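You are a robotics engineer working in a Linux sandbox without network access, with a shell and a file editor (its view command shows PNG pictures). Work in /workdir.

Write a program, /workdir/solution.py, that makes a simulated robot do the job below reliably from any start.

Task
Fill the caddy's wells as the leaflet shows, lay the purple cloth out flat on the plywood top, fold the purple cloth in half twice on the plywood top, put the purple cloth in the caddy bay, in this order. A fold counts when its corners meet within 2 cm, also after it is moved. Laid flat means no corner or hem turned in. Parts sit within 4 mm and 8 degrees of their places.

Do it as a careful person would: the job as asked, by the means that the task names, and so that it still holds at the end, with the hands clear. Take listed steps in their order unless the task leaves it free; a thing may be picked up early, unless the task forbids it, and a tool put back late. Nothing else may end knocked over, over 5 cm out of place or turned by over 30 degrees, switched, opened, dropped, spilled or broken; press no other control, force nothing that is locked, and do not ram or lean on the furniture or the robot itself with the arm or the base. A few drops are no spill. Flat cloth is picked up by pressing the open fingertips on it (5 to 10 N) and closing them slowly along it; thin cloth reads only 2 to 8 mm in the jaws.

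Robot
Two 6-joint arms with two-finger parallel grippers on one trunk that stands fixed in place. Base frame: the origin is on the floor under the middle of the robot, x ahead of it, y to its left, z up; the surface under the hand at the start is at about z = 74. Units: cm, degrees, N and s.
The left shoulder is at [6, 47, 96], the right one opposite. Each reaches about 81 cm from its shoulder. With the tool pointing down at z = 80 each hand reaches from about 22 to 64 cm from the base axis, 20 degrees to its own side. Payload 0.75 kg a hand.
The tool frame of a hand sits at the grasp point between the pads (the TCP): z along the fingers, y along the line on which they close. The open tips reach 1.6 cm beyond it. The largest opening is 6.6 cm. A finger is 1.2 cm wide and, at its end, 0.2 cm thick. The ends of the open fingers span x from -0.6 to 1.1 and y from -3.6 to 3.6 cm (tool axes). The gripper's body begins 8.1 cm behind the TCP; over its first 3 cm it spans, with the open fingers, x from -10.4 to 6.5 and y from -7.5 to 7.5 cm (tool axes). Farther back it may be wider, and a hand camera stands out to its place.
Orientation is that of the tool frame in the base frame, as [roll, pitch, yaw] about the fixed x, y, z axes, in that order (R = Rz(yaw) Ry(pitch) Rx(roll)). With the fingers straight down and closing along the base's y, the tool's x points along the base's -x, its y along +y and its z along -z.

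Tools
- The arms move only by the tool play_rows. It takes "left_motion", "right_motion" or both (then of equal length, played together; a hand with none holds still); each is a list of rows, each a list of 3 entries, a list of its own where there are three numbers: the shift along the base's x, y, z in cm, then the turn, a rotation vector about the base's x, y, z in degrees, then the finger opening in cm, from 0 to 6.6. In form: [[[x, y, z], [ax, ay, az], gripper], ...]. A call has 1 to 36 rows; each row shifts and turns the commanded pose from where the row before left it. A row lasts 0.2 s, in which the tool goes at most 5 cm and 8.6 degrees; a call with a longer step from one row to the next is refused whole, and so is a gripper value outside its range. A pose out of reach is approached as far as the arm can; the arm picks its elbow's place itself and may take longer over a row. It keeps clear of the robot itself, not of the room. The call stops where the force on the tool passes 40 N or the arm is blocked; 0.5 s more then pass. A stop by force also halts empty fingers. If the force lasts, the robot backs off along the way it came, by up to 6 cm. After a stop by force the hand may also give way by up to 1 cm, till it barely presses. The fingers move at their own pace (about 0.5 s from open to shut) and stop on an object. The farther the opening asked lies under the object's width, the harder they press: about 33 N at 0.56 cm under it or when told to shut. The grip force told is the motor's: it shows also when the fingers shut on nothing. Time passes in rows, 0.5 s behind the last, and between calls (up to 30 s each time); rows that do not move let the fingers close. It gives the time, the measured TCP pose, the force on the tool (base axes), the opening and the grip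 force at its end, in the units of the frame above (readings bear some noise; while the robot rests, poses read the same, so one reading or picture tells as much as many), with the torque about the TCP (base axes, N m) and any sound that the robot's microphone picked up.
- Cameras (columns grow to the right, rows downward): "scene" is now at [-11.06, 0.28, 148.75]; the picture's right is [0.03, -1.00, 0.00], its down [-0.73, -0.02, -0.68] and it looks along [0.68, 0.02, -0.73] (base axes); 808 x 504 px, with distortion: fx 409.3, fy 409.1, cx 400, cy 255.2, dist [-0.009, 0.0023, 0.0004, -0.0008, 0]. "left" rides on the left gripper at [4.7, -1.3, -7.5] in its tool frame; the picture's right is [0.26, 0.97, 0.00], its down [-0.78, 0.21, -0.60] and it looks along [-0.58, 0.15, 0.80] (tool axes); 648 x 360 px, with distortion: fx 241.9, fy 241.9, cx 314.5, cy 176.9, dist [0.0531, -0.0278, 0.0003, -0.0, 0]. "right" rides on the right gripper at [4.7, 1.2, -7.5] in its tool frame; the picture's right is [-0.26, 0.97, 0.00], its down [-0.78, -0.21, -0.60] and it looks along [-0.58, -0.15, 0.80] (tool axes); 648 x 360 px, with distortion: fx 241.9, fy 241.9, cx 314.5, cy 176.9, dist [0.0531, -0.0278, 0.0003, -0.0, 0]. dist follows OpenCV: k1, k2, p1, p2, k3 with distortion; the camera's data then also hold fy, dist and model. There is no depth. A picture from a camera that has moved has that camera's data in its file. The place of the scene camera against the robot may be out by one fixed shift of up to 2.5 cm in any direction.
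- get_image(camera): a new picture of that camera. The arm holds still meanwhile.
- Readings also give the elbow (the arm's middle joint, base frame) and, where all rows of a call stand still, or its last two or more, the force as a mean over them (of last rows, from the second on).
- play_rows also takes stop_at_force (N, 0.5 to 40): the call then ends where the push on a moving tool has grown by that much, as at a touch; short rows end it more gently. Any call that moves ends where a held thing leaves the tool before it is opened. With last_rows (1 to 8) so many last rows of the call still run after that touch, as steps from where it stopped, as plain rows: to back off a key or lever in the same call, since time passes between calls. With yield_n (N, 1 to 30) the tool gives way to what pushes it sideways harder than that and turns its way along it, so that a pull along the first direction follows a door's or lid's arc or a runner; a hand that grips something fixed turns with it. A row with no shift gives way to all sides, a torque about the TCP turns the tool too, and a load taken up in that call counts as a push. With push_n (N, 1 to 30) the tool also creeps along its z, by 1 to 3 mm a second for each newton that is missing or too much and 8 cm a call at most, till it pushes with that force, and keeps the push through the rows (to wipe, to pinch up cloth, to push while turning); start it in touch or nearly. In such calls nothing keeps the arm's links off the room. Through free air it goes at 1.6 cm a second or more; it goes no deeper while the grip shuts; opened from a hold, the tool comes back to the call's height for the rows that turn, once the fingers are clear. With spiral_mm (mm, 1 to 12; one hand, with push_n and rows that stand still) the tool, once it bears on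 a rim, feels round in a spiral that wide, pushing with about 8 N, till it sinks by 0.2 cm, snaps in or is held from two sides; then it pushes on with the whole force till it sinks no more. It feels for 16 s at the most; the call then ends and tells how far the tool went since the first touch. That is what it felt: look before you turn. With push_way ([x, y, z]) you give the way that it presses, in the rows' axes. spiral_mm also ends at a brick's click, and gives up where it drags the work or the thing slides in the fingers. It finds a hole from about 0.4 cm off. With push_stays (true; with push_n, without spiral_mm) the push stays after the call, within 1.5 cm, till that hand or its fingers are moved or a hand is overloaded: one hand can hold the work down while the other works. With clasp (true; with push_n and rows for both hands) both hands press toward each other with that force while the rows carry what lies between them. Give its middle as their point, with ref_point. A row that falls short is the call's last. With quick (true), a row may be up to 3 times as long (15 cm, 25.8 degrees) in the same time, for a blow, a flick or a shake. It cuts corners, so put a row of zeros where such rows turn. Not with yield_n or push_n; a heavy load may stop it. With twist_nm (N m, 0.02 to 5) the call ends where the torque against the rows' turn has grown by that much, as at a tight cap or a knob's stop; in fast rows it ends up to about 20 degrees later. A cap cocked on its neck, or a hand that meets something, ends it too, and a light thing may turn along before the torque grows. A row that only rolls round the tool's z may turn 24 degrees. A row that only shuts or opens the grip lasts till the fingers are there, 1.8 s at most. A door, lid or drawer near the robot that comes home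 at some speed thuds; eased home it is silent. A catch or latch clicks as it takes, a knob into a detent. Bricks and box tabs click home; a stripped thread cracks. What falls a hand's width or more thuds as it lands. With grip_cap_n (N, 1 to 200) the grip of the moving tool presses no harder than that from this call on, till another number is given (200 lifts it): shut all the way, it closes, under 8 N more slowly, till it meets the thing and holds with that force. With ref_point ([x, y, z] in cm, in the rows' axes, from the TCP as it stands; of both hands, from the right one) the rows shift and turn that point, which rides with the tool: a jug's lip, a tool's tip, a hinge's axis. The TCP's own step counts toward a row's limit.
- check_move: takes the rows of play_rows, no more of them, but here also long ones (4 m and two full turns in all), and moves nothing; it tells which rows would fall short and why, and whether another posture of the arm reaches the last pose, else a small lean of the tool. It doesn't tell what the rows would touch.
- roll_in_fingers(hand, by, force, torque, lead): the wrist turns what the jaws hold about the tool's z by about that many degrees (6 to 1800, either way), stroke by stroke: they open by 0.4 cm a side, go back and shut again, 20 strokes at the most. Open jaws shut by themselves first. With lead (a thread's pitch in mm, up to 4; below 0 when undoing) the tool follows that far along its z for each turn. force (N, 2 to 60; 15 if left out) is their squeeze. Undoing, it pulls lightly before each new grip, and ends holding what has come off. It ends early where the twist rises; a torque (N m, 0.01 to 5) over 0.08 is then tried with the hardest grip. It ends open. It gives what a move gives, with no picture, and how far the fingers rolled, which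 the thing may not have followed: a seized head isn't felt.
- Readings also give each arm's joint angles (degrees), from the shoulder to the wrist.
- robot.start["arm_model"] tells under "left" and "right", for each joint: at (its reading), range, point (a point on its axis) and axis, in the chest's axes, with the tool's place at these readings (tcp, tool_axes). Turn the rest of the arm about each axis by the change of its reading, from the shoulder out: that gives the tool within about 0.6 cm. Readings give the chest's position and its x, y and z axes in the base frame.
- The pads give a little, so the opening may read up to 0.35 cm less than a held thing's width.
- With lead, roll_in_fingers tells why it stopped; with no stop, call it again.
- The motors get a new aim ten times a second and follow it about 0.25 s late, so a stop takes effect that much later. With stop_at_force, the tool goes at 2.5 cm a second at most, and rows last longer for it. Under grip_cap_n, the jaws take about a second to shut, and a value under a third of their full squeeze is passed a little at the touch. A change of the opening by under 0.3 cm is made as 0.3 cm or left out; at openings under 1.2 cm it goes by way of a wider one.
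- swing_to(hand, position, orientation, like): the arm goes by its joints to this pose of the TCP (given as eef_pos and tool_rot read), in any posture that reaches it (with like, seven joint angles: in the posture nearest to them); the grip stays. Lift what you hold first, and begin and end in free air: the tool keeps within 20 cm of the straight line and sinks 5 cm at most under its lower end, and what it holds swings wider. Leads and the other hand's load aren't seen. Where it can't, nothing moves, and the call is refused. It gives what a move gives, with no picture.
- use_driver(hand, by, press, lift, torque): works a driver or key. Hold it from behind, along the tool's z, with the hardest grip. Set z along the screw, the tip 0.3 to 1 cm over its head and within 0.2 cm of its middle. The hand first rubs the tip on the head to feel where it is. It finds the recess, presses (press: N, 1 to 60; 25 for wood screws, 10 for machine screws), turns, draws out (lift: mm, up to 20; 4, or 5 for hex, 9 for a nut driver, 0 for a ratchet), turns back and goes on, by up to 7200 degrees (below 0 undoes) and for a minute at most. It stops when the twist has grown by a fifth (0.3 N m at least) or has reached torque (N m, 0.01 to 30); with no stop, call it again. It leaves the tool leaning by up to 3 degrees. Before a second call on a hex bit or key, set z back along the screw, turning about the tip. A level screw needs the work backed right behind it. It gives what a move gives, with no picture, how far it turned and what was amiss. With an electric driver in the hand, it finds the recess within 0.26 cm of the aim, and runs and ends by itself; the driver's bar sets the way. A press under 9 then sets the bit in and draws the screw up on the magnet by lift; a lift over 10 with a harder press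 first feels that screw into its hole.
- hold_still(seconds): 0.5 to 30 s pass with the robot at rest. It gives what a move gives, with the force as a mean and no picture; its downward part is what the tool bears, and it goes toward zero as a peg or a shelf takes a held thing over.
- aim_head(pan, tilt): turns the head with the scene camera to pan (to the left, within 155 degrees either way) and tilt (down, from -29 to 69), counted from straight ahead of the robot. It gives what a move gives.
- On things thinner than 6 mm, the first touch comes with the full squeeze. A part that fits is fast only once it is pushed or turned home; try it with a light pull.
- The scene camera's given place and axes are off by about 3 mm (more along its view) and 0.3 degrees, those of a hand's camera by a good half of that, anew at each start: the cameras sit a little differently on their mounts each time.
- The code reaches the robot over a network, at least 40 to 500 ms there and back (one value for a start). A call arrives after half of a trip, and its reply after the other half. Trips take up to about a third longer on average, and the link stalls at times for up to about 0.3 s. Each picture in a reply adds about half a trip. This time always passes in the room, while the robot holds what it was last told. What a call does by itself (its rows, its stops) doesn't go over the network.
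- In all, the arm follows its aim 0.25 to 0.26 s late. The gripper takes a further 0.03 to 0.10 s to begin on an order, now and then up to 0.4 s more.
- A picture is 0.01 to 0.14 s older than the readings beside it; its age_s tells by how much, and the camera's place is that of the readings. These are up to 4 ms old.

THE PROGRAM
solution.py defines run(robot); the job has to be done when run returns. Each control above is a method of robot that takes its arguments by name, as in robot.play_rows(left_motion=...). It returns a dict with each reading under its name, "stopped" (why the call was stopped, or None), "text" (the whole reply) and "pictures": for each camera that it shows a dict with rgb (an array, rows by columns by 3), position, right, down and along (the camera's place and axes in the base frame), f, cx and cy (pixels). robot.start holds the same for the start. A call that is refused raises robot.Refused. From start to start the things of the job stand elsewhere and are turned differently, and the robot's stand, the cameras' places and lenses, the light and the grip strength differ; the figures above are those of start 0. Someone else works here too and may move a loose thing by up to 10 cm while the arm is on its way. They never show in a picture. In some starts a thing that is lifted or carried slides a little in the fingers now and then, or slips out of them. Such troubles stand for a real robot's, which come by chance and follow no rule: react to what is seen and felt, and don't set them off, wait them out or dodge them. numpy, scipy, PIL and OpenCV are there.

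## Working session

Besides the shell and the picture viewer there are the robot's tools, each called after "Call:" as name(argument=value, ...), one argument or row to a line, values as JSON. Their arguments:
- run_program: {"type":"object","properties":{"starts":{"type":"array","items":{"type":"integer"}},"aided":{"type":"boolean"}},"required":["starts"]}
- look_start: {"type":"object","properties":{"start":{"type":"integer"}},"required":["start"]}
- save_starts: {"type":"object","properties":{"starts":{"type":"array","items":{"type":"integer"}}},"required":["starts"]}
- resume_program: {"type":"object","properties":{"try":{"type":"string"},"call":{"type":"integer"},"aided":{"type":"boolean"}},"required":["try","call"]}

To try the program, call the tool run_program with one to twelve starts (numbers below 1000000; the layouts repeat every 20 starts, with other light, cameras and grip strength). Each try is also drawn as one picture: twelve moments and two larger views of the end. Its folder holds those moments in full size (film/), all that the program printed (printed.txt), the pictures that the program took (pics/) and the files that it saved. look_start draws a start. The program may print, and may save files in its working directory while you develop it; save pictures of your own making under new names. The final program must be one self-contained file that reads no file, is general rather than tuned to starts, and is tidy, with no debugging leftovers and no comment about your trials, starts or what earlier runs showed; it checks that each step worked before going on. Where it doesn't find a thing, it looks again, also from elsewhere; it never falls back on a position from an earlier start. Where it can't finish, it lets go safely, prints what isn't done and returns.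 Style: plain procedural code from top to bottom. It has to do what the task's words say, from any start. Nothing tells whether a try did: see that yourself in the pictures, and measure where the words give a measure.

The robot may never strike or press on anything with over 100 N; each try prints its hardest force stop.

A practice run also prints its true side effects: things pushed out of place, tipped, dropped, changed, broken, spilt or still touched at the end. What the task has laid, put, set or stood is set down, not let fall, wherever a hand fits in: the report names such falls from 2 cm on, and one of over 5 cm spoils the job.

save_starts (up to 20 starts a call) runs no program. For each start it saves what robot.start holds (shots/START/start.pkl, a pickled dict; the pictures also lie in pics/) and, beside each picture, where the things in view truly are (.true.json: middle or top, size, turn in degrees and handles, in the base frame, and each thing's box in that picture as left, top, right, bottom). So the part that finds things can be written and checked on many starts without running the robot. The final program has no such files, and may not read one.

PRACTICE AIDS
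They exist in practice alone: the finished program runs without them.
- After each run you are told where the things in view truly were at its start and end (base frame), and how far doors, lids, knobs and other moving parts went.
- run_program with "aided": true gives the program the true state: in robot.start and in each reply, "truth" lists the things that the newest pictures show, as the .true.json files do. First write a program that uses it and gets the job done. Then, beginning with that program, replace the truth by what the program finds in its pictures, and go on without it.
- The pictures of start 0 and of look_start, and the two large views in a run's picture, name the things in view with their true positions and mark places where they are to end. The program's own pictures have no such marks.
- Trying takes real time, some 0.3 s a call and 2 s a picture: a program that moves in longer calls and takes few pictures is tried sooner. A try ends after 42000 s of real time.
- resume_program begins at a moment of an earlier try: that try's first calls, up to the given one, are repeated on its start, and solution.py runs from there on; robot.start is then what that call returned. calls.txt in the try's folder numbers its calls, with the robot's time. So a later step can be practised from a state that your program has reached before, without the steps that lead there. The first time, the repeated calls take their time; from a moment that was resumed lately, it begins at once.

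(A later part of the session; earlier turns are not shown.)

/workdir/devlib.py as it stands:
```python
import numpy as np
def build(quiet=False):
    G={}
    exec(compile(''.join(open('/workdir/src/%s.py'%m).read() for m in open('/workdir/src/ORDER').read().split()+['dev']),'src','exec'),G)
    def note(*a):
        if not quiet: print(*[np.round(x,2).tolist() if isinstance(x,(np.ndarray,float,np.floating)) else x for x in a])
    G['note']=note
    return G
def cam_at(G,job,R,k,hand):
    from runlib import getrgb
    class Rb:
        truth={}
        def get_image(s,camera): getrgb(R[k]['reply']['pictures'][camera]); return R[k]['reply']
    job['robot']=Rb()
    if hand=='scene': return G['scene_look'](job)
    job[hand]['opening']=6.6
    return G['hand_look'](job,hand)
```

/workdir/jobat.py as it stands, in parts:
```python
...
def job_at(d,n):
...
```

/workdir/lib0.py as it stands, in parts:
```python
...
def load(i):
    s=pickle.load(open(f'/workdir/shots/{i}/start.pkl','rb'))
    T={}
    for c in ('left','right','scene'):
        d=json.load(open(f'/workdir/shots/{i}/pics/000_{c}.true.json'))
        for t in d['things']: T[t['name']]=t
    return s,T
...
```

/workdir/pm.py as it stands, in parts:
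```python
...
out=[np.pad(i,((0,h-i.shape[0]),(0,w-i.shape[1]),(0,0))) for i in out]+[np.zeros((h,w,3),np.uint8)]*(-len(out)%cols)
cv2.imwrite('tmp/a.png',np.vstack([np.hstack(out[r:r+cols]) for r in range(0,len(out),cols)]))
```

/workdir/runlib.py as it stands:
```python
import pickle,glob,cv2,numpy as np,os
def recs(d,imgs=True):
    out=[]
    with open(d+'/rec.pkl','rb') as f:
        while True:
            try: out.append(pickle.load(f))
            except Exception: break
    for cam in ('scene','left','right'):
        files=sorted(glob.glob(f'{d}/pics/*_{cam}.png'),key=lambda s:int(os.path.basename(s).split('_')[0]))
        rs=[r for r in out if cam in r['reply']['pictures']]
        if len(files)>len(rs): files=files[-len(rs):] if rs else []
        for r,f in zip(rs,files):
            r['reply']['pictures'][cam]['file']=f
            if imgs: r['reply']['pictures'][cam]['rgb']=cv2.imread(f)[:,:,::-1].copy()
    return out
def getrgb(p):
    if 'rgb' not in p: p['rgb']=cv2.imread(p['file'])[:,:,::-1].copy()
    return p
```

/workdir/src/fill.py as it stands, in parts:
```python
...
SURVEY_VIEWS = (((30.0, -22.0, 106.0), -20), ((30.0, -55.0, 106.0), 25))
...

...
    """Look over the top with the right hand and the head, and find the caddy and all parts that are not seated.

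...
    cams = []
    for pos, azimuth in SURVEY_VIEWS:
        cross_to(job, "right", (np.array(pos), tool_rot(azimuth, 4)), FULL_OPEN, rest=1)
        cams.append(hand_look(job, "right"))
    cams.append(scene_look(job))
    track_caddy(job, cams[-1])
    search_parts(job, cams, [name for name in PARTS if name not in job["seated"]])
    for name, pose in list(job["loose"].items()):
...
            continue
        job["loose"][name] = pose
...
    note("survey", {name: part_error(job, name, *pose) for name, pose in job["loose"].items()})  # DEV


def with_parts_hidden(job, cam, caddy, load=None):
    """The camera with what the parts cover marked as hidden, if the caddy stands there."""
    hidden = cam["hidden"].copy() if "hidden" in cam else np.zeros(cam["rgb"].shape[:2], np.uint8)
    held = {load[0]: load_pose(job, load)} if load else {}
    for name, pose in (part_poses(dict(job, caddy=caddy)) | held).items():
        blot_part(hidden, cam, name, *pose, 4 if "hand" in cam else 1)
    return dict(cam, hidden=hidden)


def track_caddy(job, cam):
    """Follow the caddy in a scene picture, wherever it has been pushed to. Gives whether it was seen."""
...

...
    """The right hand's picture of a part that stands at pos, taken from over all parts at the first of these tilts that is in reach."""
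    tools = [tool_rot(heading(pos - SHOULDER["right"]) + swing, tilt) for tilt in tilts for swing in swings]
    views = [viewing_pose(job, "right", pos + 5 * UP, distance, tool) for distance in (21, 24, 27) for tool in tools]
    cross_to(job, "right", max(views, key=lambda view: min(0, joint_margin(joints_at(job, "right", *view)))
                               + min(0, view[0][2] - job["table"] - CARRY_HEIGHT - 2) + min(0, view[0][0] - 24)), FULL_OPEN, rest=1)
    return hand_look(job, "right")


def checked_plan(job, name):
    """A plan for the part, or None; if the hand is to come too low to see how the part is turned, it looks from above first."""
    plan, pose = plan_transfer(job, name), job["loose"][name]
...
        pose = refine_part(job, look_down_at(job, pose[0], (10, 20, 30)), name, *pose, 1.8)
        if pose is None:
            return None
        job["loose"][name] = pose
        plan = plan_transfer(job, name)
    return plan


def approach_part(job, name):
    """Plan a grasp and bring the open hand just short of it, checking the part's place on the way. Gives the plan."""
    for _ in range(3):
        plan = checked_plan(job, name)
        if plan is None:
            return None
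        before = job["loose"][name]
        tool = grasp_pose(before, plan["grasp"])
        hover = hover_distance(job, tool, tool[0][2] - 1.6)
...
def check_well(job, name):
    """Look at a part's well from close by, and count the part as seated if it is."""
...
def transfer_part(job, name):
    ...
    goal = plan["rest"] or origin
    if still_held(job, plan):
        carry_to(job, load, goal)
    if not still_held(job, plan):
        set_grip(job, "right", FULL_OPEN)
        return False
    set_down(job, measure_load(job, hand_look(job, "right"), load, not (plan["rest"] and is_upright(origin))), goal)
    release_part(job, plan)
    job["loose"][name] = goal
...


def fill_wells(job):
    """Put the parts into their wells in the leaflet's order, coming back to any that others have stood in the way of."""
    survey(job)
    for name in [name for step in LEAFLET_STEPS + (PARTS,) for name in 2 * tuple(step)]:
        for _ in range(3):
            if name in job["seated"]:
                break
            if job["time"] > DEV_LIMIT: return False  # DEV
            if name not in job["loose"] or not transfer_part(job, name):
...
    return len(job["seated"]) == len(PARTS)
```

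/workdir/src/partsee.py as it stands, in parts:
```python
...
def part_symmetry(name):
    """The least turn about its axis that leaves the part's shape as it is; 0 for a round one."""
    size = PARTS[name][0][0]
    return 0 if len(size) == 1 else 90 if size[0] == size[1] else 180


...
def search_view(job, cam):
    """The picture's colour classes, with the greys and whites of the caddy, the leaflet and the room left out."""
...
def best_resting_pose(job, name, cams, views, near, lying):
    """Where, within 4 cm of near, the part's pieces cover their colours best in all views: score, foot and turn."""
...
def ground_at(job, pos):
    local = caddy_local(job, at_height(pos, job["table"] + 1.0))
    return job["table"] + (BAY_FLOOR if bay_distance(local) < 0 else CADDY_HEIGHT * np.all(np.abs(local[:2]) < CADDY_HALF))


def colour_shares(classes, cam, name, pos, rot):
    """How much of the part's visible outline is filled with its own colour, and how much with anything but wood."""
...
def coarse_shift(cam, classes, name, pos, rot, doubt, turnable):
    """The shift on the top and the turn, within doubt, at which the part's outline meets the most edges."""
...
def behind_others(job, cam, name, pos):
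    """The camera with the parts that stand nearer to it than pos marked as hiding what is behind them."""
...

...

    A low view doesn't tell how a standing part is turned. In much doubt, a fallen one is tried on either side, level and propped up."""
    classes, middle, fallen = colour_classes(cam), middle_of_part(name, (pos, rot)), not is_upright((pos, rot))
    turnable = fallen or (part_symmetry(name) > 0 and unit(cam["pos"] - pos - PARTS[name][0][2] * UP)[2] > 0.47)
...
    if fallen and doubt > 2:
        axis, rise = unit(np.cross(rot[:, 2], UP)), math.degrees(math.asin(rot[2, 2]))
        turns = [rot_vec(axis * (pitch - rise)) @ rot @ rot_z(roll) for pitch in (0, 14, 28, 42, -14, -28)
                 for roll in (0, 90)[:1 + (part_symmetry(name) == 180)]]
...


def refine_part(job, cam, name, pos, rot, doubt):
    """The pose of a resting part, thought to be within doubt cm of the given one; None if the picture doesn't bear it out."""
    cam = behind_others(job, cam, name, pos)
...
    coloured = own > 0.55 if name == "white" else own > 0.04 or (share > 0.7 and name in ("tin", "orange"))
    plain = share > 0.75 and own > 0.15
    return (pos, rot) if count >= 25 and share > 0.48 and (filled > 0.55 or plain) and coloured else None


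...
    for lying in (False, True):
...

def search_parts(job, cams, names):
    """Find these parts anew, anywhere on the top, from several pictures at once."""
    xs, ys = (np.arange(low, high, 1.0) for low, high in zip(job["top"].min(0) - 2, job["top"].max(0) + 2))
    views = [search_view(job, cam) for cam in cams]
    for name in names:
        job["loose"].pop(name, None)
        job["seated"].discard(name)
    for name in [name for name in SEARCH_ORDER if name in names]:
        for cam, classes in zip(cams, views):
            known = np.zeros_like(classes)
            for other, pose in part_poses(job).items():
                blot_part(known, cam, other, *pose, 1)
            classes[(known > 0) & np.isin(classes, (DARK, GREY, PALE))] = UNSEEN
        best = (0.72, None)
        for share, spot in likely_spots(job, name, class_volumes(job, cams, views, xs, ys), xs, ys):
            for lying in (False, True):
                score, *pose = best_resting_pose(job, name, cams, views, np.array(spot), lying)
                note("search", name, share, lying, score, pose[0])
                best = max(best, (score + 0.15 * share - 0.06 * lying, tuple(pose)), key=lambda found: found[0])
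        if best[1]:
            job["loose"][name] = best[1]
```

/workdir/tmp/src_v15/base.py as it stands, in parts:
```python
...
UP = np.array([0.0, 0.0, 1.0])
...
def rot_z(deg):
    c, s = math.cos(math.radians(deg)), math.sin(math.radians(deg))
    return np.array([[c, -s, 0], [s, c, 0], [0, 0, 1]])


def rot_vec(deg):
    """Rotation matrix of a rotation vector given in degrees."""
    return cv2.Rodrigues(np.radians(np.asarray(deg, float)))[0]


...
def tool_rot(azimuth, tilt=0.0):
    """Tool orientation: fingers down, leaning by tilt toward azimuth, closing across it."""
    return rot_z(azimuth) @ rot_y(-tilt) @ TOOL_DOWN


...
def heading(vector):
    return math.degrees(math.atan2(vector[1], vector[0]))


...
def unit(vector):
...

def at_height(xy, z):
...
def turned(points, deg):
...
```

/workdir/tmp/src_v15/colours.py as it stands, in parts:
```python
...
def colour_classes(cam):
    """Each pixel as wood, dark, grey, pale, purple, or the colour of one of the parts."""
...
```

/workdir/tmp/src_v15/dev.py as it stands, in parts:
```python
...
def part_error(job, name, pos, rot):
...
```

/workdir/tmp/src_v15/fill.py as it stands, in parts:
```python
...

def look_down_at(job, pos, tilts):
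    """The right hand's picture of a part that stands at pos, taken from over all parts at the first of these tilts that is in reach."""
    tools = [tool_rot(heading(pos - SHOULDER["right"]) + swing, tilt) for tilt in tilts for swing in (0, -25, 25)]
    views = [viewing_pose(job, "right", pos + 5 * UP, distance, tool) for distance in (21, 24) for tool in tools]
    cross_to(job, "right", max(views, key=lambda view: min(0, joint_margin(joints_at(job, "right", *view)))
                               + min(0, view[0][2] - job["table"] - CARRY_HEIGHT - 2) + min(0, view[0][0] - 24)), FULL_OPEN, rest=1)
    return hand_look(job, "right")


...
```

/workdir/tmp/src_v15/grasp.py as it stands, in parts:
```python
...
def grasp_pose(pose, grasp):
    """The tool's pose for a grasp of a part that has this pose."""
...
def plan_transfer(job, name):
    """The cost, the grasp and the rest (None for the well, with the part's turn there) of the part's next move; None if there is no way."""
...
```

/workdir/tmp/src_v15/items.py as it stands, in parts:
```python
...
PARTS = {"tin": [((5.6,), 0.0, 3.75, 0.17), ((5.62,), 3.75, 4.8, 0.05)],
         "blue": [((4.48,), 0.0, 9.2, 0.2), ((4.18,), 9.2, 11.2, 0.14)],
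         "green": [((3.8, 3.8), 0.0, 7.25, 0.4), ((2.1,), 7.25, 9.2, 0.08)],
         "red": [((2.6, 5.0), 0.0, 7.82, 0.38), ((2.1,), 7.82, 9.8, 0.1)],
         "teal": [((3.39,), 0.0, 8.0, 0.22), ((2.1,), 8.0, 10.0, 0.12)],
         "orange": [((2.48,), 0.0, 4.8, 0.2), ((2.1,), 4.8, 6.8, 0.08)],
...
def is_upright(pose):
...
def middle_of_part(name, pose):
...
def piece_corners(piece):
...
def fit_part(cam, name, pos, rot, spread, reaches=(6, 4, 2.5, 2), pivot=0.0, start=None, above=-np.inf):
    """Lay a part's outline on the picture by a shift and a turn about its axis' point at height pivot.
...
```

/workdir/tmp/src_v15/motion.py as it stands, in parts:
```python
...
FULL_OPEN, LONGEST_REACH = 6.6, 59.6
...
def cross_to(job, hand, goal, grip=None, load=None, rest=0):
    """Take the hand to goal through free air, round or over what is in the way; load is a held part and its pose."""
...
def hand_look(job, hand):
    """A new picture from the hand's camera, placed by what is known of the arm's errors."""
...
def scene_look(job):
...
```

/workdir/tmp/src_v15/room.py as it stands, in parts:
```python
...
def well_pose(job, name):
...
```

```bash
cd /workdir && python3 - <<'EOF'
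def sub(f,a,b,n=1):
    s=open(f).read(); assert s.count(a)==n,(f,a,s.count(a)); open(f,'w').write(s.replace(a,b))
s=open('src/partsee.py').read()
a,b=s.index('def fit_resting'),s.index('def search_parts')
s=s[:a]+'''def fit_resting(job, cam, name, pos, rot, doubt):
    """Fit the outline of a resting part, thought to be within doubt cm of this pose, as fit_part does.

    A low view doesn't tell how a standing part is turned. In much doubt, a fallen one is tried on either side, level and propped up."""
    classes, middle, fallen = colour_classes(cam), middle_of_part(name, (pos, rot)), not is_upright((pos, rot))
    turnable = fallen or (part_symmetry(name) > 0 and unit(cam["pos"] - pos - PARTS[name][0][2] * UP)[2] > 0.47)
    half, turns, fits = PARTS[name][-1][2] / 2, [rot], []
    if fallen and doubt > 2:
        axis, rise = unit(np.cross(rot[:, 2], UP)), math.degrees(math.asin(rot[2, 2]))
        turns = [rot_vec(axis * (pitch - rise)) @ rot @ rot_z(roll) for pitch in (0, 14, 28, 42, -14, -28)
                 for roll in (0, 90)[:1 + (part_symmetry(name) == 180)]]
    for turn in turns:
        lowest = min(np.min(piece_corners(piece) @ turn[2]) for piece in PARTS[name])
        foot = at_height(middle - turn[:, 2] * half, ground_at(job, middle) - lowest)
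        spread = [doubt, doubt, *((0.3, 4, 4) if fallen and abs(turn[2, 2]) > 0.05 else (0.15, 0.3, 0.3)), 20 if turnable else 1e-3]
        fits.append(fit_part(cam, name, foot, turn, spread, (4, 3, 2, 2), half, coarse_shift(cam, classes, name, foot, turn, doubt, turnable)))
    note("fits", name, [(fit[2], round(fit[3], 2), round(float(fit[1][2, 2]), 2)) for fit in fits])
    return max(fits, key=lambda fit: fit[3] + 0.12 * (abs(fit[1][2, 2]) < 0.05))


def refine_part(job, cam, name, pos, rot, doubt):
    """The pose of a resting part, thought to be within doubt cm of the given one; None if the picture doesn't bear it out."""
    cam = behind_others(job, cam, name, pos)
    pos, rot, count, share = fit_resting(job, cam, name, pos, rot, doubt)
    own, filled = colour_shares(colour_classes(cam), cam, name, pos, rot)
    note("refine", name, pos, heading(rot[:, 0]), count, share, own, filled)
    coloured = own > 0.55 if name == "white" else own > 0.04 or (share > 0.7 and name in ("tin", "orange"))
    plain = share > 0.75 and own > 0.15
    return (pos, rot) if count >= 25 and share > 0.48 and (filled > 0.55 or plain) and coloured else None


def recognise_part(job, name, cams, close):
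    """The pose, standing or lying, whose outline fits both close pictures best."""
    near, found = middle_of_part(name, job["loose"][name]), []
    views = [search_view(job, cam) for cam in cams + close]
    for lying in (False, True):
        start = best_resting_pose(job, name, cams + close, views, near, lying)[1:]
        for first, second in (close, close[::-1]):
            pos, rot, shares = *start, []
            for cam, doubt in ((first, 2.2), (second, 0.7), (first, 0.3)):
                pos, rot, _, share = fit_resting(job, behind_others(job, cam, name, pos), name, pos, rot, doubt)
                shares.append(share)
            found.append((sum(shares[1:]) + 0.15 * (abs(rot[2, 2]) < 0.05 or not lying), (pos, rot)))
    note("recognised", name, [(round(score, 2), part_error(job, name, *pose), round(float(pose[1][2, 2]), 2)) for score, pose in found])
    return max(found, key=lambda choice: choice[0])[1]


'''+s[b:]
open('src/partsee.py','w').write(s)
s=open('src/fill.py').read()
a,b=s.index('def survey'),s.index('def with_parts_hidden')
s=s[:a]+'''def survey(job, known=None):
    """Look over the top with the right hand and the head, and find the caddy and all parts that are not seated.

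    A part that isn't where it was known to be gets a closer look."""
    cams = []
    for pos, azimuth in SURVEY_VIEWS:
        cross_to(job, "right", (np.array(pos), tool_rot(azimuth, 4)), FULL_OPEN, rest=1)
        cams.append(hand_look(job, "right"))
    cams.append(scene_look(job))
    track_caddy(job, cams[-1])
    search_parts(job, cams, [name for name in PARTS if name not in job["seated"]])
    for name, pose in list(job["loose"].items()):
        if np.linalg.norm((pose[0] - well_pose(job, name)[0])[:2]) < 2.5 and check_well(job, name):
            continue
        job["loose"][name] = pose
        as_known = known is None or (name in known and is_upright(known[name]) and np.linalg.norm(known[name][0] - pose[0]) < 1.5)
        if not (as_known and is_upright(pose)):
            spot = at_height(middle_of_part(name, pose), job["table"] - 2)
            close = [look_down_at(job, spot, (0, 10, 20, 30, 40), swings) for swings in ((-60, -40, -20, 0), (60, 40, 20, 0))]
            job["loose"][name] = recognise_part(job, name, cams, close)
    note("survey", {name: part_error(job, name, *pose) for name, pose in job["loose"].items()})  # DEV


'''+s[b:]
a,b=s.index('def checked_plan'),s.index('def approach_part')
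s=s[:a]+'''def checked_plan(job, name):
    """A plan for the part, or None; if the hand is to come too low to see how the part is turned, it looks from above first."""
    plan, pose = plan_transfer(job, name), job["loose"][name]
    if plan and part_symmetry(name) and is_upright(pose) and grasp_pose(pose, plan["grasp"])[1][2, 2] > -0.75:
        pose = refine_part(job, look_down_at(job, pose[0], (10, 20, 30)), name, *pose, 1.8)
        if pose is None:
            return None
        job["loose"][name] = pose
        plan = plan_transfer(job, name)
    return plan


'''+s[b:]
open('src/fill.py','w').write(s)
sub('src/fill.py','def look_down_at(job, pos, tilts):','def look_down_at(job, pos, tilts, swings=(0, -25, 25)):')
sub('src/fill.py','for tilt in tilts for swing in (0, -25, 25)]','for tilt in tilts for swing in swings]')
sub('src/fill.py','for distance in (21, 24) for tool in tools]','for distance in (21, 24, 27) for tool in tools]')
sub('src/fill.py','''    job["loose"][name] = goal
    return True
''','''    job["loose"][name] = goal
    return plan["rest"] is not None
''')
sub('src/fill.py','''                survey(job)
    return len''','''                survey(job, {other: pose for other, pose in job["loose"].items() if other != name})
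    return len''')
EOF
cat > t84.py <<'EOF'
import pickle,time,numpy as np,os
from devlib import *
from runlib import *
from jobat import job_at
G=build()
cases=(('042_start121',93,'green',(95,97)),('042_start127',78,'blue',(80,87)),('042_start128',178,'white',(180,182)),('042_start125',88,'green',(90,97)))
if not os.path.exists('tmp/slips2.pkl'):
    pickle.dump({d:job_at(d,n+1)[:2] for d,n,_,_ in cases},open('tmp/slips2.pkl','wb'))
J=pickle.load(open('tmp/slips2.pkl','rb'))
for d,n,name,ks in cases:
    job,truth=J[d]; R=recs('runs/'+d,False)
    print('=====',d,name,truth[G['_NAMES'][name]])
    cams=[cam_at(G,job,R,k,c) for k,c in ((n-3,'right'),(n-1,'right'),(n,'scene'))]
    close=[cam_at(G,job,R,k,'right') for k in ks]
    job['robot'].truth=truth
    t=time.time(); p=G['recognise_part'](job,name,cams,close); print(time.time()-t)
    job['loose'][name]=p; G['plan_transfer'](job,name)
EOF
python3 t84.py | grep -v "^fits"
```

```text
===== 042_start121 green {'name': 'tyre sealant bottle', 'centre': [44.8, -25.2, 75.9], 'size': [3.8, 3.8, 9.2], 'yaw': -81.0, 'tilt': 90, 'foot_top_z': [74.0, 77.8]}
recognised green [(1.01, ([-2.76, -0.34, 2.59], 90, -1), 1.0), (1.01, ([-2.76, -0.48, 2.77], 90, -1), 1.0), (np.float64(1.89), ([-0.1, -0.07, 0.02], 90, 35), -0.0), (np.float64(1.89), ([-0.08, -0.11, 0.06], 90, -7), -0.0)]
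2.3319003582000732
plan green 37.9 (4.3999999999999995, 60, 0, 0.0) 0 None least 30.92 6.14
plan green 7.87 (4.3999999999999995, 60, 0, 0.0) 0 None least 0.88 6.14
plan green 7.94 (4.3999999999999995, 60, 0, 0.0) 0 None least 0.95 6.14
plan green 7.21 (4.3999999999999995, 53, 0, 0.0) 0 None least 0.98 6.14
plan green 8.0 (4.3999999999999995, 60, 0, 0.0) 0 None least 1.01 6.14
laying green 0.11 [(12.4, (4.14, 90, 0, 0.0), array([ 39., -12.,  76.]), -30), (12.5, (4.14, 90, 0, 0.0), array([ 45., -18.,  76.]), 120), (11.9, (4.14, 90, 0, 0.0), array([ 41., -10.,  76.]), -60), (12.7, (4.14, 90, 0, 0.0), array([43., -7., 76.]), -60)]
===== 042_start127 blue {'name': 'pocket lube can', 'centre': [53.8, -28.1, 76.3], 'size': [4.5, 4.5, 11.2], 'yaw': 78.0, 'tilt': 90, 'foot_top_z': [73.3, 79.2]}
recognised blue [(0.68, ([-4.47, 0.69, 3.34], 90, 0), 1.0), (0.65, ([-4.51, 0.72, 3.31], 90, 0), 1.0), (np.float64(1.42), ([-0.14, -0.12, -0.07], 90, 0), -0.0), (np.float64(1.39), ([-0.12, -0.11, -0.09], 90, 0), -0.0)]
2.445965051651001
plan blue inf (6.3999999999999995, -16, 0, 0.0) 0 None least inf 2.89
plan blue 5.27 (6.3999999999999995, 60, 0, 0.0) 105 None least 0.84 2.89
plan blue 5.39 (6.3999999999999995, 60, 0, 0.0) 105 None least 0.96 2.89
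plan blue 5.53 (6.3999999999999995, 60, 15, 0.0) 90 None least 1.1 2.89
plan blue 5.36 (6.3999999999999995, 60, 15, 0.0) 90 None least 0.93 2.89
laying blue 0.2 [(9.9, (5.04, 90, 0, 0.0), array([22., -8., 77.]), 0), (10.1, (5.04, 90, 0, 0.0), array([25., -2., 77.]), -30), (10.1, (5.04, 90, 0, 0.0), array([24., -5., 77.]), 0), (10.4, (5.04, 90, 0, 0.0), array([22., -6., 77.]), -30)]
===== 042_start128 white {'name': 'spare bulb case', 'centre': [67.6, -38.1, 76.1], 'size': [2.2, 4.2, 5.8], 'yaw': 86.0, 'tilt': 90, 'foot_top_z': [74.0, 78.2]}
recognised white [(1.52, ([-0.79, 0.39, 0.79], 90, 3), 1.0), (1.51, ([-0.8, 0.4, 0.74], 90, 4), 1.0), (np.float64(2.05), ([-0.01, 0.28, 0.01], 90, -72), -0.0), (np.float64(2.07), ([-0.03, 0.26, -0.01], 90, -70), -0.0)]
2.573655128479004
plan white inf (4.05, -16, 0, 0.6499999999999999) 0 None least inf 2.19
plan white 6.0 (4.05, 60, 0, 0.6499999999999999) 0 None least 1.01 2.19
plan white 4.58 (4.05, 53, 0, 0.6499999999999999) 0 None least 1.1 2.19
plan white 4.61 (4.05, 53, 0, 0.6499999999999999) 0 None least 1.2 2.19
plan white 4.62 (4.05, 53, 0, 0.6499999999999999) 0 None least 1.14 2.19
laying white 0.36 [(11.2, (2.61, 105, 0, 0.6499999999999999), array([35., -6., 76.]), -30), (9.9, (2.61, 105, 0, 0.6499999999999999), array([36., -5., 76.]), -60), (10.1, (2.61, 105, 0, 0.6499999999999999), array([38., -4., 76.]), -90), (10.6, (2.61, 105, 0, 0.6499999999999999), array([39., -1., 76.]), -60)]
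===== 042_start125 green {'name': 'tyre sealant bottle', 'centre': [58.7, -4.4, 75.9], 'size': [3.8, 3.8, 9.2], 'yaw': 112.0, 'tilt': 90, 'foot_top_z': [74.0, 77.8]}
recognised green [(0.66, ([1.32, -2.53, 2.68], 90, 6), 1.0), (0.67, ([1.34, -2.54, 2.69], 90, 6), 1.0), (np.float64(2.0), ([-0.01, -0.16, 0.06], 90, -22), -0.0), (np.float64(2.0), ([0.01, -0.16, 0.07], 90, -17), -0.0)]
2.612293004989624
plan green inf (4.3999999999999995, -16, 0, 0.0) 0 None least inf 2.45
laying green inf []
```

```bash
cd /workdir && rm -rf tmp/src_v15 && cp -r src tmp/src_v15; grep -c "laying" runs/042*/log.txt | tr '\n' ' '; echo; for s in 101 115 103 107 109 113 116 119; do echo "== $s"; grep -A1 "] corner " runs/041_start$s/log.txt | grep -v "^--" | tail -8 | paste - - | sed 's/np.True_//' | cut -c1-170; grep "GAPS \(flat\|fold1\|fold2\|end\)" runs/041_start$s/log.txt | cut -c1-200; done
```

```text
runs/042_start120/log.txt:1 runs/042_start121/log.txt:0 runs/042_start122/log.txt:0 runs/042_start123/log.txt:0 runs/042_start124/log.txt:1 runs/042_start125/log.txt:11 runs/042_start126/log.txt:0 runs/042_start127/log.txt:0 runs/042_start128/log.txt:0 runs/042_start129/log.txt:1 runs/042_start130/log.txt:1 runs/042_start131/log.txt:1 
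== 101
[318 692 890] corner [39.6, 61.82] -59.19 short 0.4 view 30.0 True	[318 692 890]    true A off 0.56 high 0.0 [-0.05, -0.56]
[320 696 892] corner [67.48, 54.83] -146.15 short 0.43 view 90.0 True	[320 696 892]    true B off 0.44 high 0.0 [-0.23, -0.38]
[322 701 895] corner [33.35, 33.0] 29.53 short 0.21 view -15.0 True	[322 701 895]    true D off 0.38 high 0.0 [-0.3, -0.25]
[324 705 898] corner [61.7, 25.64] 122.93 short 0.28 view -90.0 True	[324 705 898]    true C off 0.14 high 0.0 [-0.14, 0.01]
[330 721 936] GAPS flat [28.6, 29.5, 29.3, 29.4, 41.9, 40.7] [[32.3, 34.9, 74.1], [60.9, 34.1, 74.1], [61.3, 4.7, 74.1], [31.8, 5.6, 74.1]] top 75.2
[348 774 1159] GAPS fold1 [0.7, 0.4, 29.8, 29.4, 30.1, 29.1] [[45.1, 36.0, 74.2], [45.3, 35.3, 74.3], [45.5, 5.9, 74.3], [45.5, 6.2, 74.1]] top 75.4
[377 829 1322] GAPS fold2 [2.2, 0.3, 0.4, 2.7, 0.6, 2.4] [[47.2, 37.9, 74.4], [45.9, 39.7, 74.4], [47.2, 37.3, 74.2], [47.1, 37.6, 74.1]] top 76.0
[431 945 1747] GAPS end [1.6, 0.3, 1.3, 2.1, 1.5, 1.9] [[37.0, -1.8, 75.3], [38.3, -2.6, 74.9], [37.6, -0.6, 74.6], [37.6, -0.9, 74.5]] top 76.2
== 115
[330 672 785] corner [46.2, 53.99] -82.94 short 0.46 view 45.0 True	[330 672 785]    true D off 0.81 high 0.0 [-0.56, -0.58]
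[332 676 788] corner [69.05, 34.79] -175.32 short 0.14 view 90.0 True	[332 676 788]    true A off 0.46 high 0.0 [-0.4, 0.21]
[334 682 792] corner [27.4, 31.37] 5.81 short 0.35 view 60.0 True	[334 682 792]    true C off 0.27 high 0.0 [0.04, -0.26]
[336 685 794] corner [51.22, 12.71] 98.85 short 0.88 view -75.0 True	[336 685 794]    true B off 1.63 high 0.0 [-1.58, 0.39]
[342 702 815] GAPS flat [28.7, 28.8, 29.3, 28.2, 41.5, 39.8] [[54.3, 28.2, 74.1], [52.0, -0.4, 74.1], [23.8, 0.1, 74.1], [25.0, 28.9, 74.1]] top 75.2
[358 751 913] GAPS fold1 [29.0, 28.0, 2.2, 0.5, 29.4, 27.6] [[41.8, 30.0, 74.3], [42.1, 1.0, 74.3], [42.4, 0.6, 74.2], [40.3, 28.5, 74.7]] top 75.3
[387 804 1083] GAPS fold2 [0.7, 1.8, 2.1, 0.2, 0.8, 1.6] [[42.0, 31.7, 74.7], [41.5, 31.9, 74.3], [41.5, 31.8, 74.1], [40.6, 33.2, 74.7]] top 76.4
[441 915 1590] GAPS end [0.7, 3.1, 2.8, 0.5, 1.1, 2.9] [[23.3, -7.0, 75.0], [23.7, -6.8, 74.5], [24.1, -6.5, 74.5], [24.5, -9.5, 75.0]] top 76.7
== 103
[572 1188 1991] corner [56.4, 59.69] -133.31 short 0.84 view 90.0 True	[572 1188 1991]    true A off 0.95 high 1.3 [-0.82, -0.48]
[574 1191 1993] corner [26.63, 58.6] -42.9 short 0.51 view -45.0 True	[574 1191 1993]    true B off 0.33 high 0.0 [-0.16, -0.29]
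[576 1197 1997] corner [56.78, 30.29] 135.6 short 0.22 view -90.0 True	[576 1197 1997]    true D off 0.41 high 0.1 [-0.4, 0.03]
[578 1200 1999] corner [27.38, 29.69] 47.12 short 0.25 view 30.0 True	[578 1200 1999]    true C off 0.42 high 0.0 [0.19, -0.37]
[584 1214 2019] GAPS flat [28.5, 29.1, 28.8, 29.0, 40.9, 40.7] [[46.4, 37.7, 75.5], [17.9, 37.6, 74.1], [17.7, 8.6, 74.1], [46.8, 8.9, 74.2]] top 75.5
[603 1262 2088] GAPS fold1 [1.1, 1.0, 29.0, 29.3, 29.5, 28.8] [[41.9, 38.6, 75.7], [41.2, 38.4, 74.9], [40.7, 9.1, 74.6], [41.5, 9.6, 74.9]] top 75.7
[632 1318 2175] GAPS fold2 [1.3, 1.0, 1.6, 0.5, 1.5, 1.0] [[41.2, 41.2, 74.1], [40.6, 42.0, 74.9], [40.4, 42.4, 74.6], [41.3, 42.7, 74.7]] top 76.4
[685 1423 2391] GAPS end [1.7, 0.9, 0.4, 1.6, 0.9, 1.3] [[21.3, 3.3, 74.7], [21.7, 1.9, 75.6], [22.2, 3.2, 74.8], [21.3, 2.9, 74.8]] top 77.0
== 107
[370 836 1125] corner [51.17, 67.33] -108.23 short 0.35 view 90.0 True	[370 836 1125]    true D off 0.73 high 0.0 [-0.69, 0.24]
[372 841 1129] corner [24.35, 53.71] -16.32 short 0.51 view -90.0 True	[372 841 1129]    true A off 0.81 high 0.0 [0.73, 0.36]
[374 846 1133] corner [38.84, 28.14] 73.03 short 0.5 view -90.0 True	[374 846 1133]    true B off 0.37 high 0.3 [-0.16, 0.33]
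[382 866 1169] corner [50.47, 17.4] 143.7 short 0.07 view 90.0 True	[382 866 1169]    true C off 0.42 high 0.4 [0.01, -0.42]
[388 881 1195] GAPS flat [29.1, 29.4, 28.6, 29.1, 41.4, 40.7] [[18.9, 37.7, 74.1], [18.8, 8.6, 74.3], [47.9, 8.1, 74.5], [47.5, 37.5, 74.1]] top 74.9
[406 942 1435] GAPS fold1 [29.0, 29.4, 0.7, 2.3, 29.7, 28.7] [[41.6, 39.0, 74.1], [41.1, 10.0, 74.4], [42.0, 9.4, 76.4], [42.2, 38.7, 74.1]] top 76.4
[442 1015 1625] GAPS fold2 [1.9, 1.0, 0.8, 0.8, 1.5, 1.6] [[40.7, 40.2, 74.6], [41.5, 41.8, 74.1], [41.8, 41.2, 74.5], [41.5, 40.3, 74.6]] top 76.0
[489 1116 1855] GAPS end [0.7, 0.4, 0.5, 0.5, 0.7, 0.8] [[22.9, 2.1, 75.1], [22.7, 1.7, 74.5], [22.4, 2.1, 74.6], [22.4, 2.3, 75.0]] top 76.2
== 109
[214 433 402] corner [53.02, 69.15] -105.27 short 0.43 view 90.0 True	[214 433 402]    true A off 0.46 high 0.0 [0.42, -0.21]
[216 436 404] corner [27.48, 55.61] -19.46 short 0.31 view -60.0 True	[216 436 404]    true B off 0.46 high 0.0 [0.16, 0.43]
[218 443 408] corner [66.11, 42.73] 162.53 short 0.08 view -90.0 True	[218 443 408]    true D off 0.38 high 0.0 [0.03, -0.38]
[220 447 410] corner [40.21, 29.46] 72.19 short 0.24 view 15.0 True	[220 447 410]    true C off 0.09 high 0.1 [0.03, 0.08]
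[232 480 447] GAPS flat [28.9, 29.1, 29.4, 29.3, 41.9, 40.6] [[55.5, 39.6, 74.1], [26.7, 37.8, 74.1], [27.4, 8.5, 74.1], [56.5, 10.2, 74.2]] top 74.9
[251 541 565] GAPS fold1 [0.9, 0.7, 29.7, 29.7, 30.0, 29.4] [[42.6, 40.0, 74.1], [41.7, 39.7, 74.1], [41.4, 10.0, 74.1], [42.0, 10.3, 74.4]] top 75.5
[286 609 684] GAPS fold2 [0.9, 0.7, 0.9, 0.6, 1.1, 0.8] [[43.4, 40.9, 74.4], [42.6, 41.2, 74.6], [42.5, 41.5, 74.1], [43.1, 41.7, 74.3]] top 76.6
[340 724 924] GAPS end [1.0, 0.8, 0.4, 1.2, 1.1, 0.9] [[33.4, 2.4, 75.0], [33.9, 1.6, 75.2], [34.4, 2.5, 74.5], [33.7, 2.3, 74.7]] top 77.1
== 113
[277 614 666] corner [27.32, 42.64] -48.71 short 0.1 view -45.0 True	[277 614 666]    true B off 0.39 high 0.0 [-0.39, 0.01]
[279 617 669] corner [56.45, 41.36] -138.71 short 0.35 view 75.0 True	[279 617 669]    true A off 0.51 high 0.2 [-0.01, -0.51]
[281 622 672] corner [25.04, 13.5] 41.04 short 0.16 view -90.0 True	[281 622 672]    true C off 0.33 high 0.0 [0.3, -0.15]
[283 627 675] corner [54.06, 11.44] 130.36 short 0.14 view -90.0 True	[283 627 675]    true D off 0.19 high 0.3 [-0.02, -0.19]
[289 644 696] GAPS flat [29.3, 29.2, 29.7, 29.4, 41.5, 41.6] [[58.6, 27.5, 74.3], [29.4, 29.6, 74.1], [27.3, 0.3, 74.1], [56.4, -2.1, 74.4]] top 74.7
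[306 696 790] GAPS fold1 [0.5, 0.5, 29.7, 29.7, 29.7, 29.7] [[42.2, 29.7, 74.3], [41.7, 29.7, 74.1], [41.4, -0.0, 74.1], [41.9, -0.0, 74.3]] top 75.4
[335 755 882] GAPS fold2 [0.6, 0.6, 0.5, 0.6, 0.6, 0.8] [[42.4, 32.7, 74.3], [42.0, 33.0, 74.7], [42.0, 33.1, 74.1], [42.6, 33.1, 74.2]] top 76.7
[382 859 1423] GAPS end [0.8, 0.5, 0.2, 1.0, 0.5, 1.0] [[33.3, -6.4, 74.8], [33.5, -7.1, 75.1], [33.7, -6.3, 74.5], [33.2, -6.3, 74.6]] top 76.8
== 116
[371 688 839] corner [48.35, 66.48] -94.16 short 0.33 view 90.0 True	[371 688 839]    true D off 0.62 high 0.2 [-0.58, -0.22]
[373 692 842] corner [25.28, 47.23] -4.83 short 0.77 view -90.0 True	[373 692 842]    true C off 0.61 high 0.0 [0.59, -0.17]
[375 696 845] corner [45.79, 25.41] 87.55 short 0.13 view 90.0 True	[375 696 845]    true B off 0.23 high 0.0 [0.18, -0.15]
[383 717 864] corner [57.54, 16.98] 149.62 short 0.6 view 90.0 True	[383 717 864]    true A off 0.64 high 0.0 [-0.27, 0.58]
[395 744 898] GAPS flat [29.1, 29.1, 29.4, 29.4, 41.4, 41.4] [[51.7, 10.0, 74.1], [22.6, 9.1, 74.1], [21.7, 38.5, 74.1], [50.8, 39.4, 74.2]] top 74.8
[413 790 1064] GAPS fold1 [0.5, 0.6, 29.4, 29.6, 29.5, 29.5] [[42.7, 10.9, 74.3], [42.3, 10.8, 74.1], [41.5, 40.4, 74.4], [42.1, 40.3, 74.5]] top 75.4
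[442 839 1240] GAPS fold2 [0.4, 0.5, 0.7, 0.6, 0.7, 0.8] [[41.7, 42.8, 74.3], [41.3, 42.8, 74.1], [41.3, 42.3, 74.5], [41.7, 42.1, 74.3]] top 75.9
[497 947 1665] GAPS end [0.2, 0.6, 0.4, 0.8, 0.6, 0.6] [[27.1, 3.2, 74.6], [27.3, 3.3, 74.5], [27.0, 2.7, 75.0], [26.8, 3.2, 74.8]] top 75.9
== 119
[434 724 816] corner [41.42, 51.9] -65.67 short 0.1 view 45.0 True	[434 724 816]    true A off 0.23 high 0.0 [-0.15, 0.18]
[436 728 818] corner [69.04, 42.16] -154.76 short 0.19 view 90.0 True	[436 728 818]    true B off 0.12 high 0.0 [0.02, 0.12]
[438 731 821] corner [31.66, 23.75] 26.8 short 0.26 view -90.0 True	[438 731 821]    true D off 0.34 high 0.0 [0.1, 0.32]
[440 736 824] corner [59.53, 14.15] 116.94 short 0.29 view -90.0 True	[440 736 824]    true C off 0.23 high 0.0 [0.03, 0.23]
[446 749 839] GAPS flat [29.4, 29.6, 29.3, 29.5, 41.8, 41.5] [[25.2, 39.2, 74.1], [54.6, 39.0, 74.1], [54.6, 9.5, 74.1], [25.0, 9.9, 74.1]] top 74.6
[466 796 927] GAPS fold1 [0.4, 0.5, 29.8, 29.6, 29.9, 29.5] [[41.8, 40.7, 74.1], [42.1, 40.4, 74.2], [42.5, 10.8, 74.2], [42.0, 10.9, 74.1]] top 75.3
[495 841 1077] GAPS fold2 [0.5, 0.5, 1.5, 1.3, 1.5, 1.3] [[41.1, 42.3, 74.3], [41.5, 42.4, 74.1], [41.9, 43.6, 74.3], [41.5, 43.7, 74.1]] top 75.9
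[549 942 1508] GAPS end [0.5, 0.5, 0.6, 0.6, 0.5, 0.8] [[31.7, 3.2, 74.9], [31.6, 3.6, 74.7], [31.4, 3.0, 74.6], [31.8, 2.8, 74.5]] top 76.1
```

```bash
cd /workdir && cat > t85.py <<'EOF'
# t85.py run:rec,rec... : pictures of these records
import sys,cv2,numpy as np
from runlib import *
ims=[]
for a in sys.argv[1:]:
    d,ks=a.split(':'); R=recs('runs/'+d,False)
    for k in map(int,ks.split(',')):
        for c,p in R[k]['reply']['pictures'].items():
            im=cv2.imread(p['file'])
            im=im[:230,130:520] if c!='scene' else im[200:430,60:450]
            im=cv2.resize(im,None,fx=1.25,fy=1.25,interpolation=cv2.INTER_CUBIC); im=np.clip(im*(200/np.percentile(im.mean(2),90)),0,255).astype(np.uint8)
            cv2.putText(im,'%s %d'%(d[-3:],k),(3,14),0,.5,(0,255,255),1); ims.append(im)
ims+=[np.zeros_like(ims[0])]*(-len(ims)%4)
cv2.imwrite('tmp/a.png',np.vstack([np.hstack(ims[i:i+4]) for i in range(0,len(ims),4)]))
EOF
python3 t85.py 041_start101:318,320,322,324 041_start115:330,332,334,336 041_start109:214,216,218,220 041_start119:434,436,438,440
```

```text
(no output)
```

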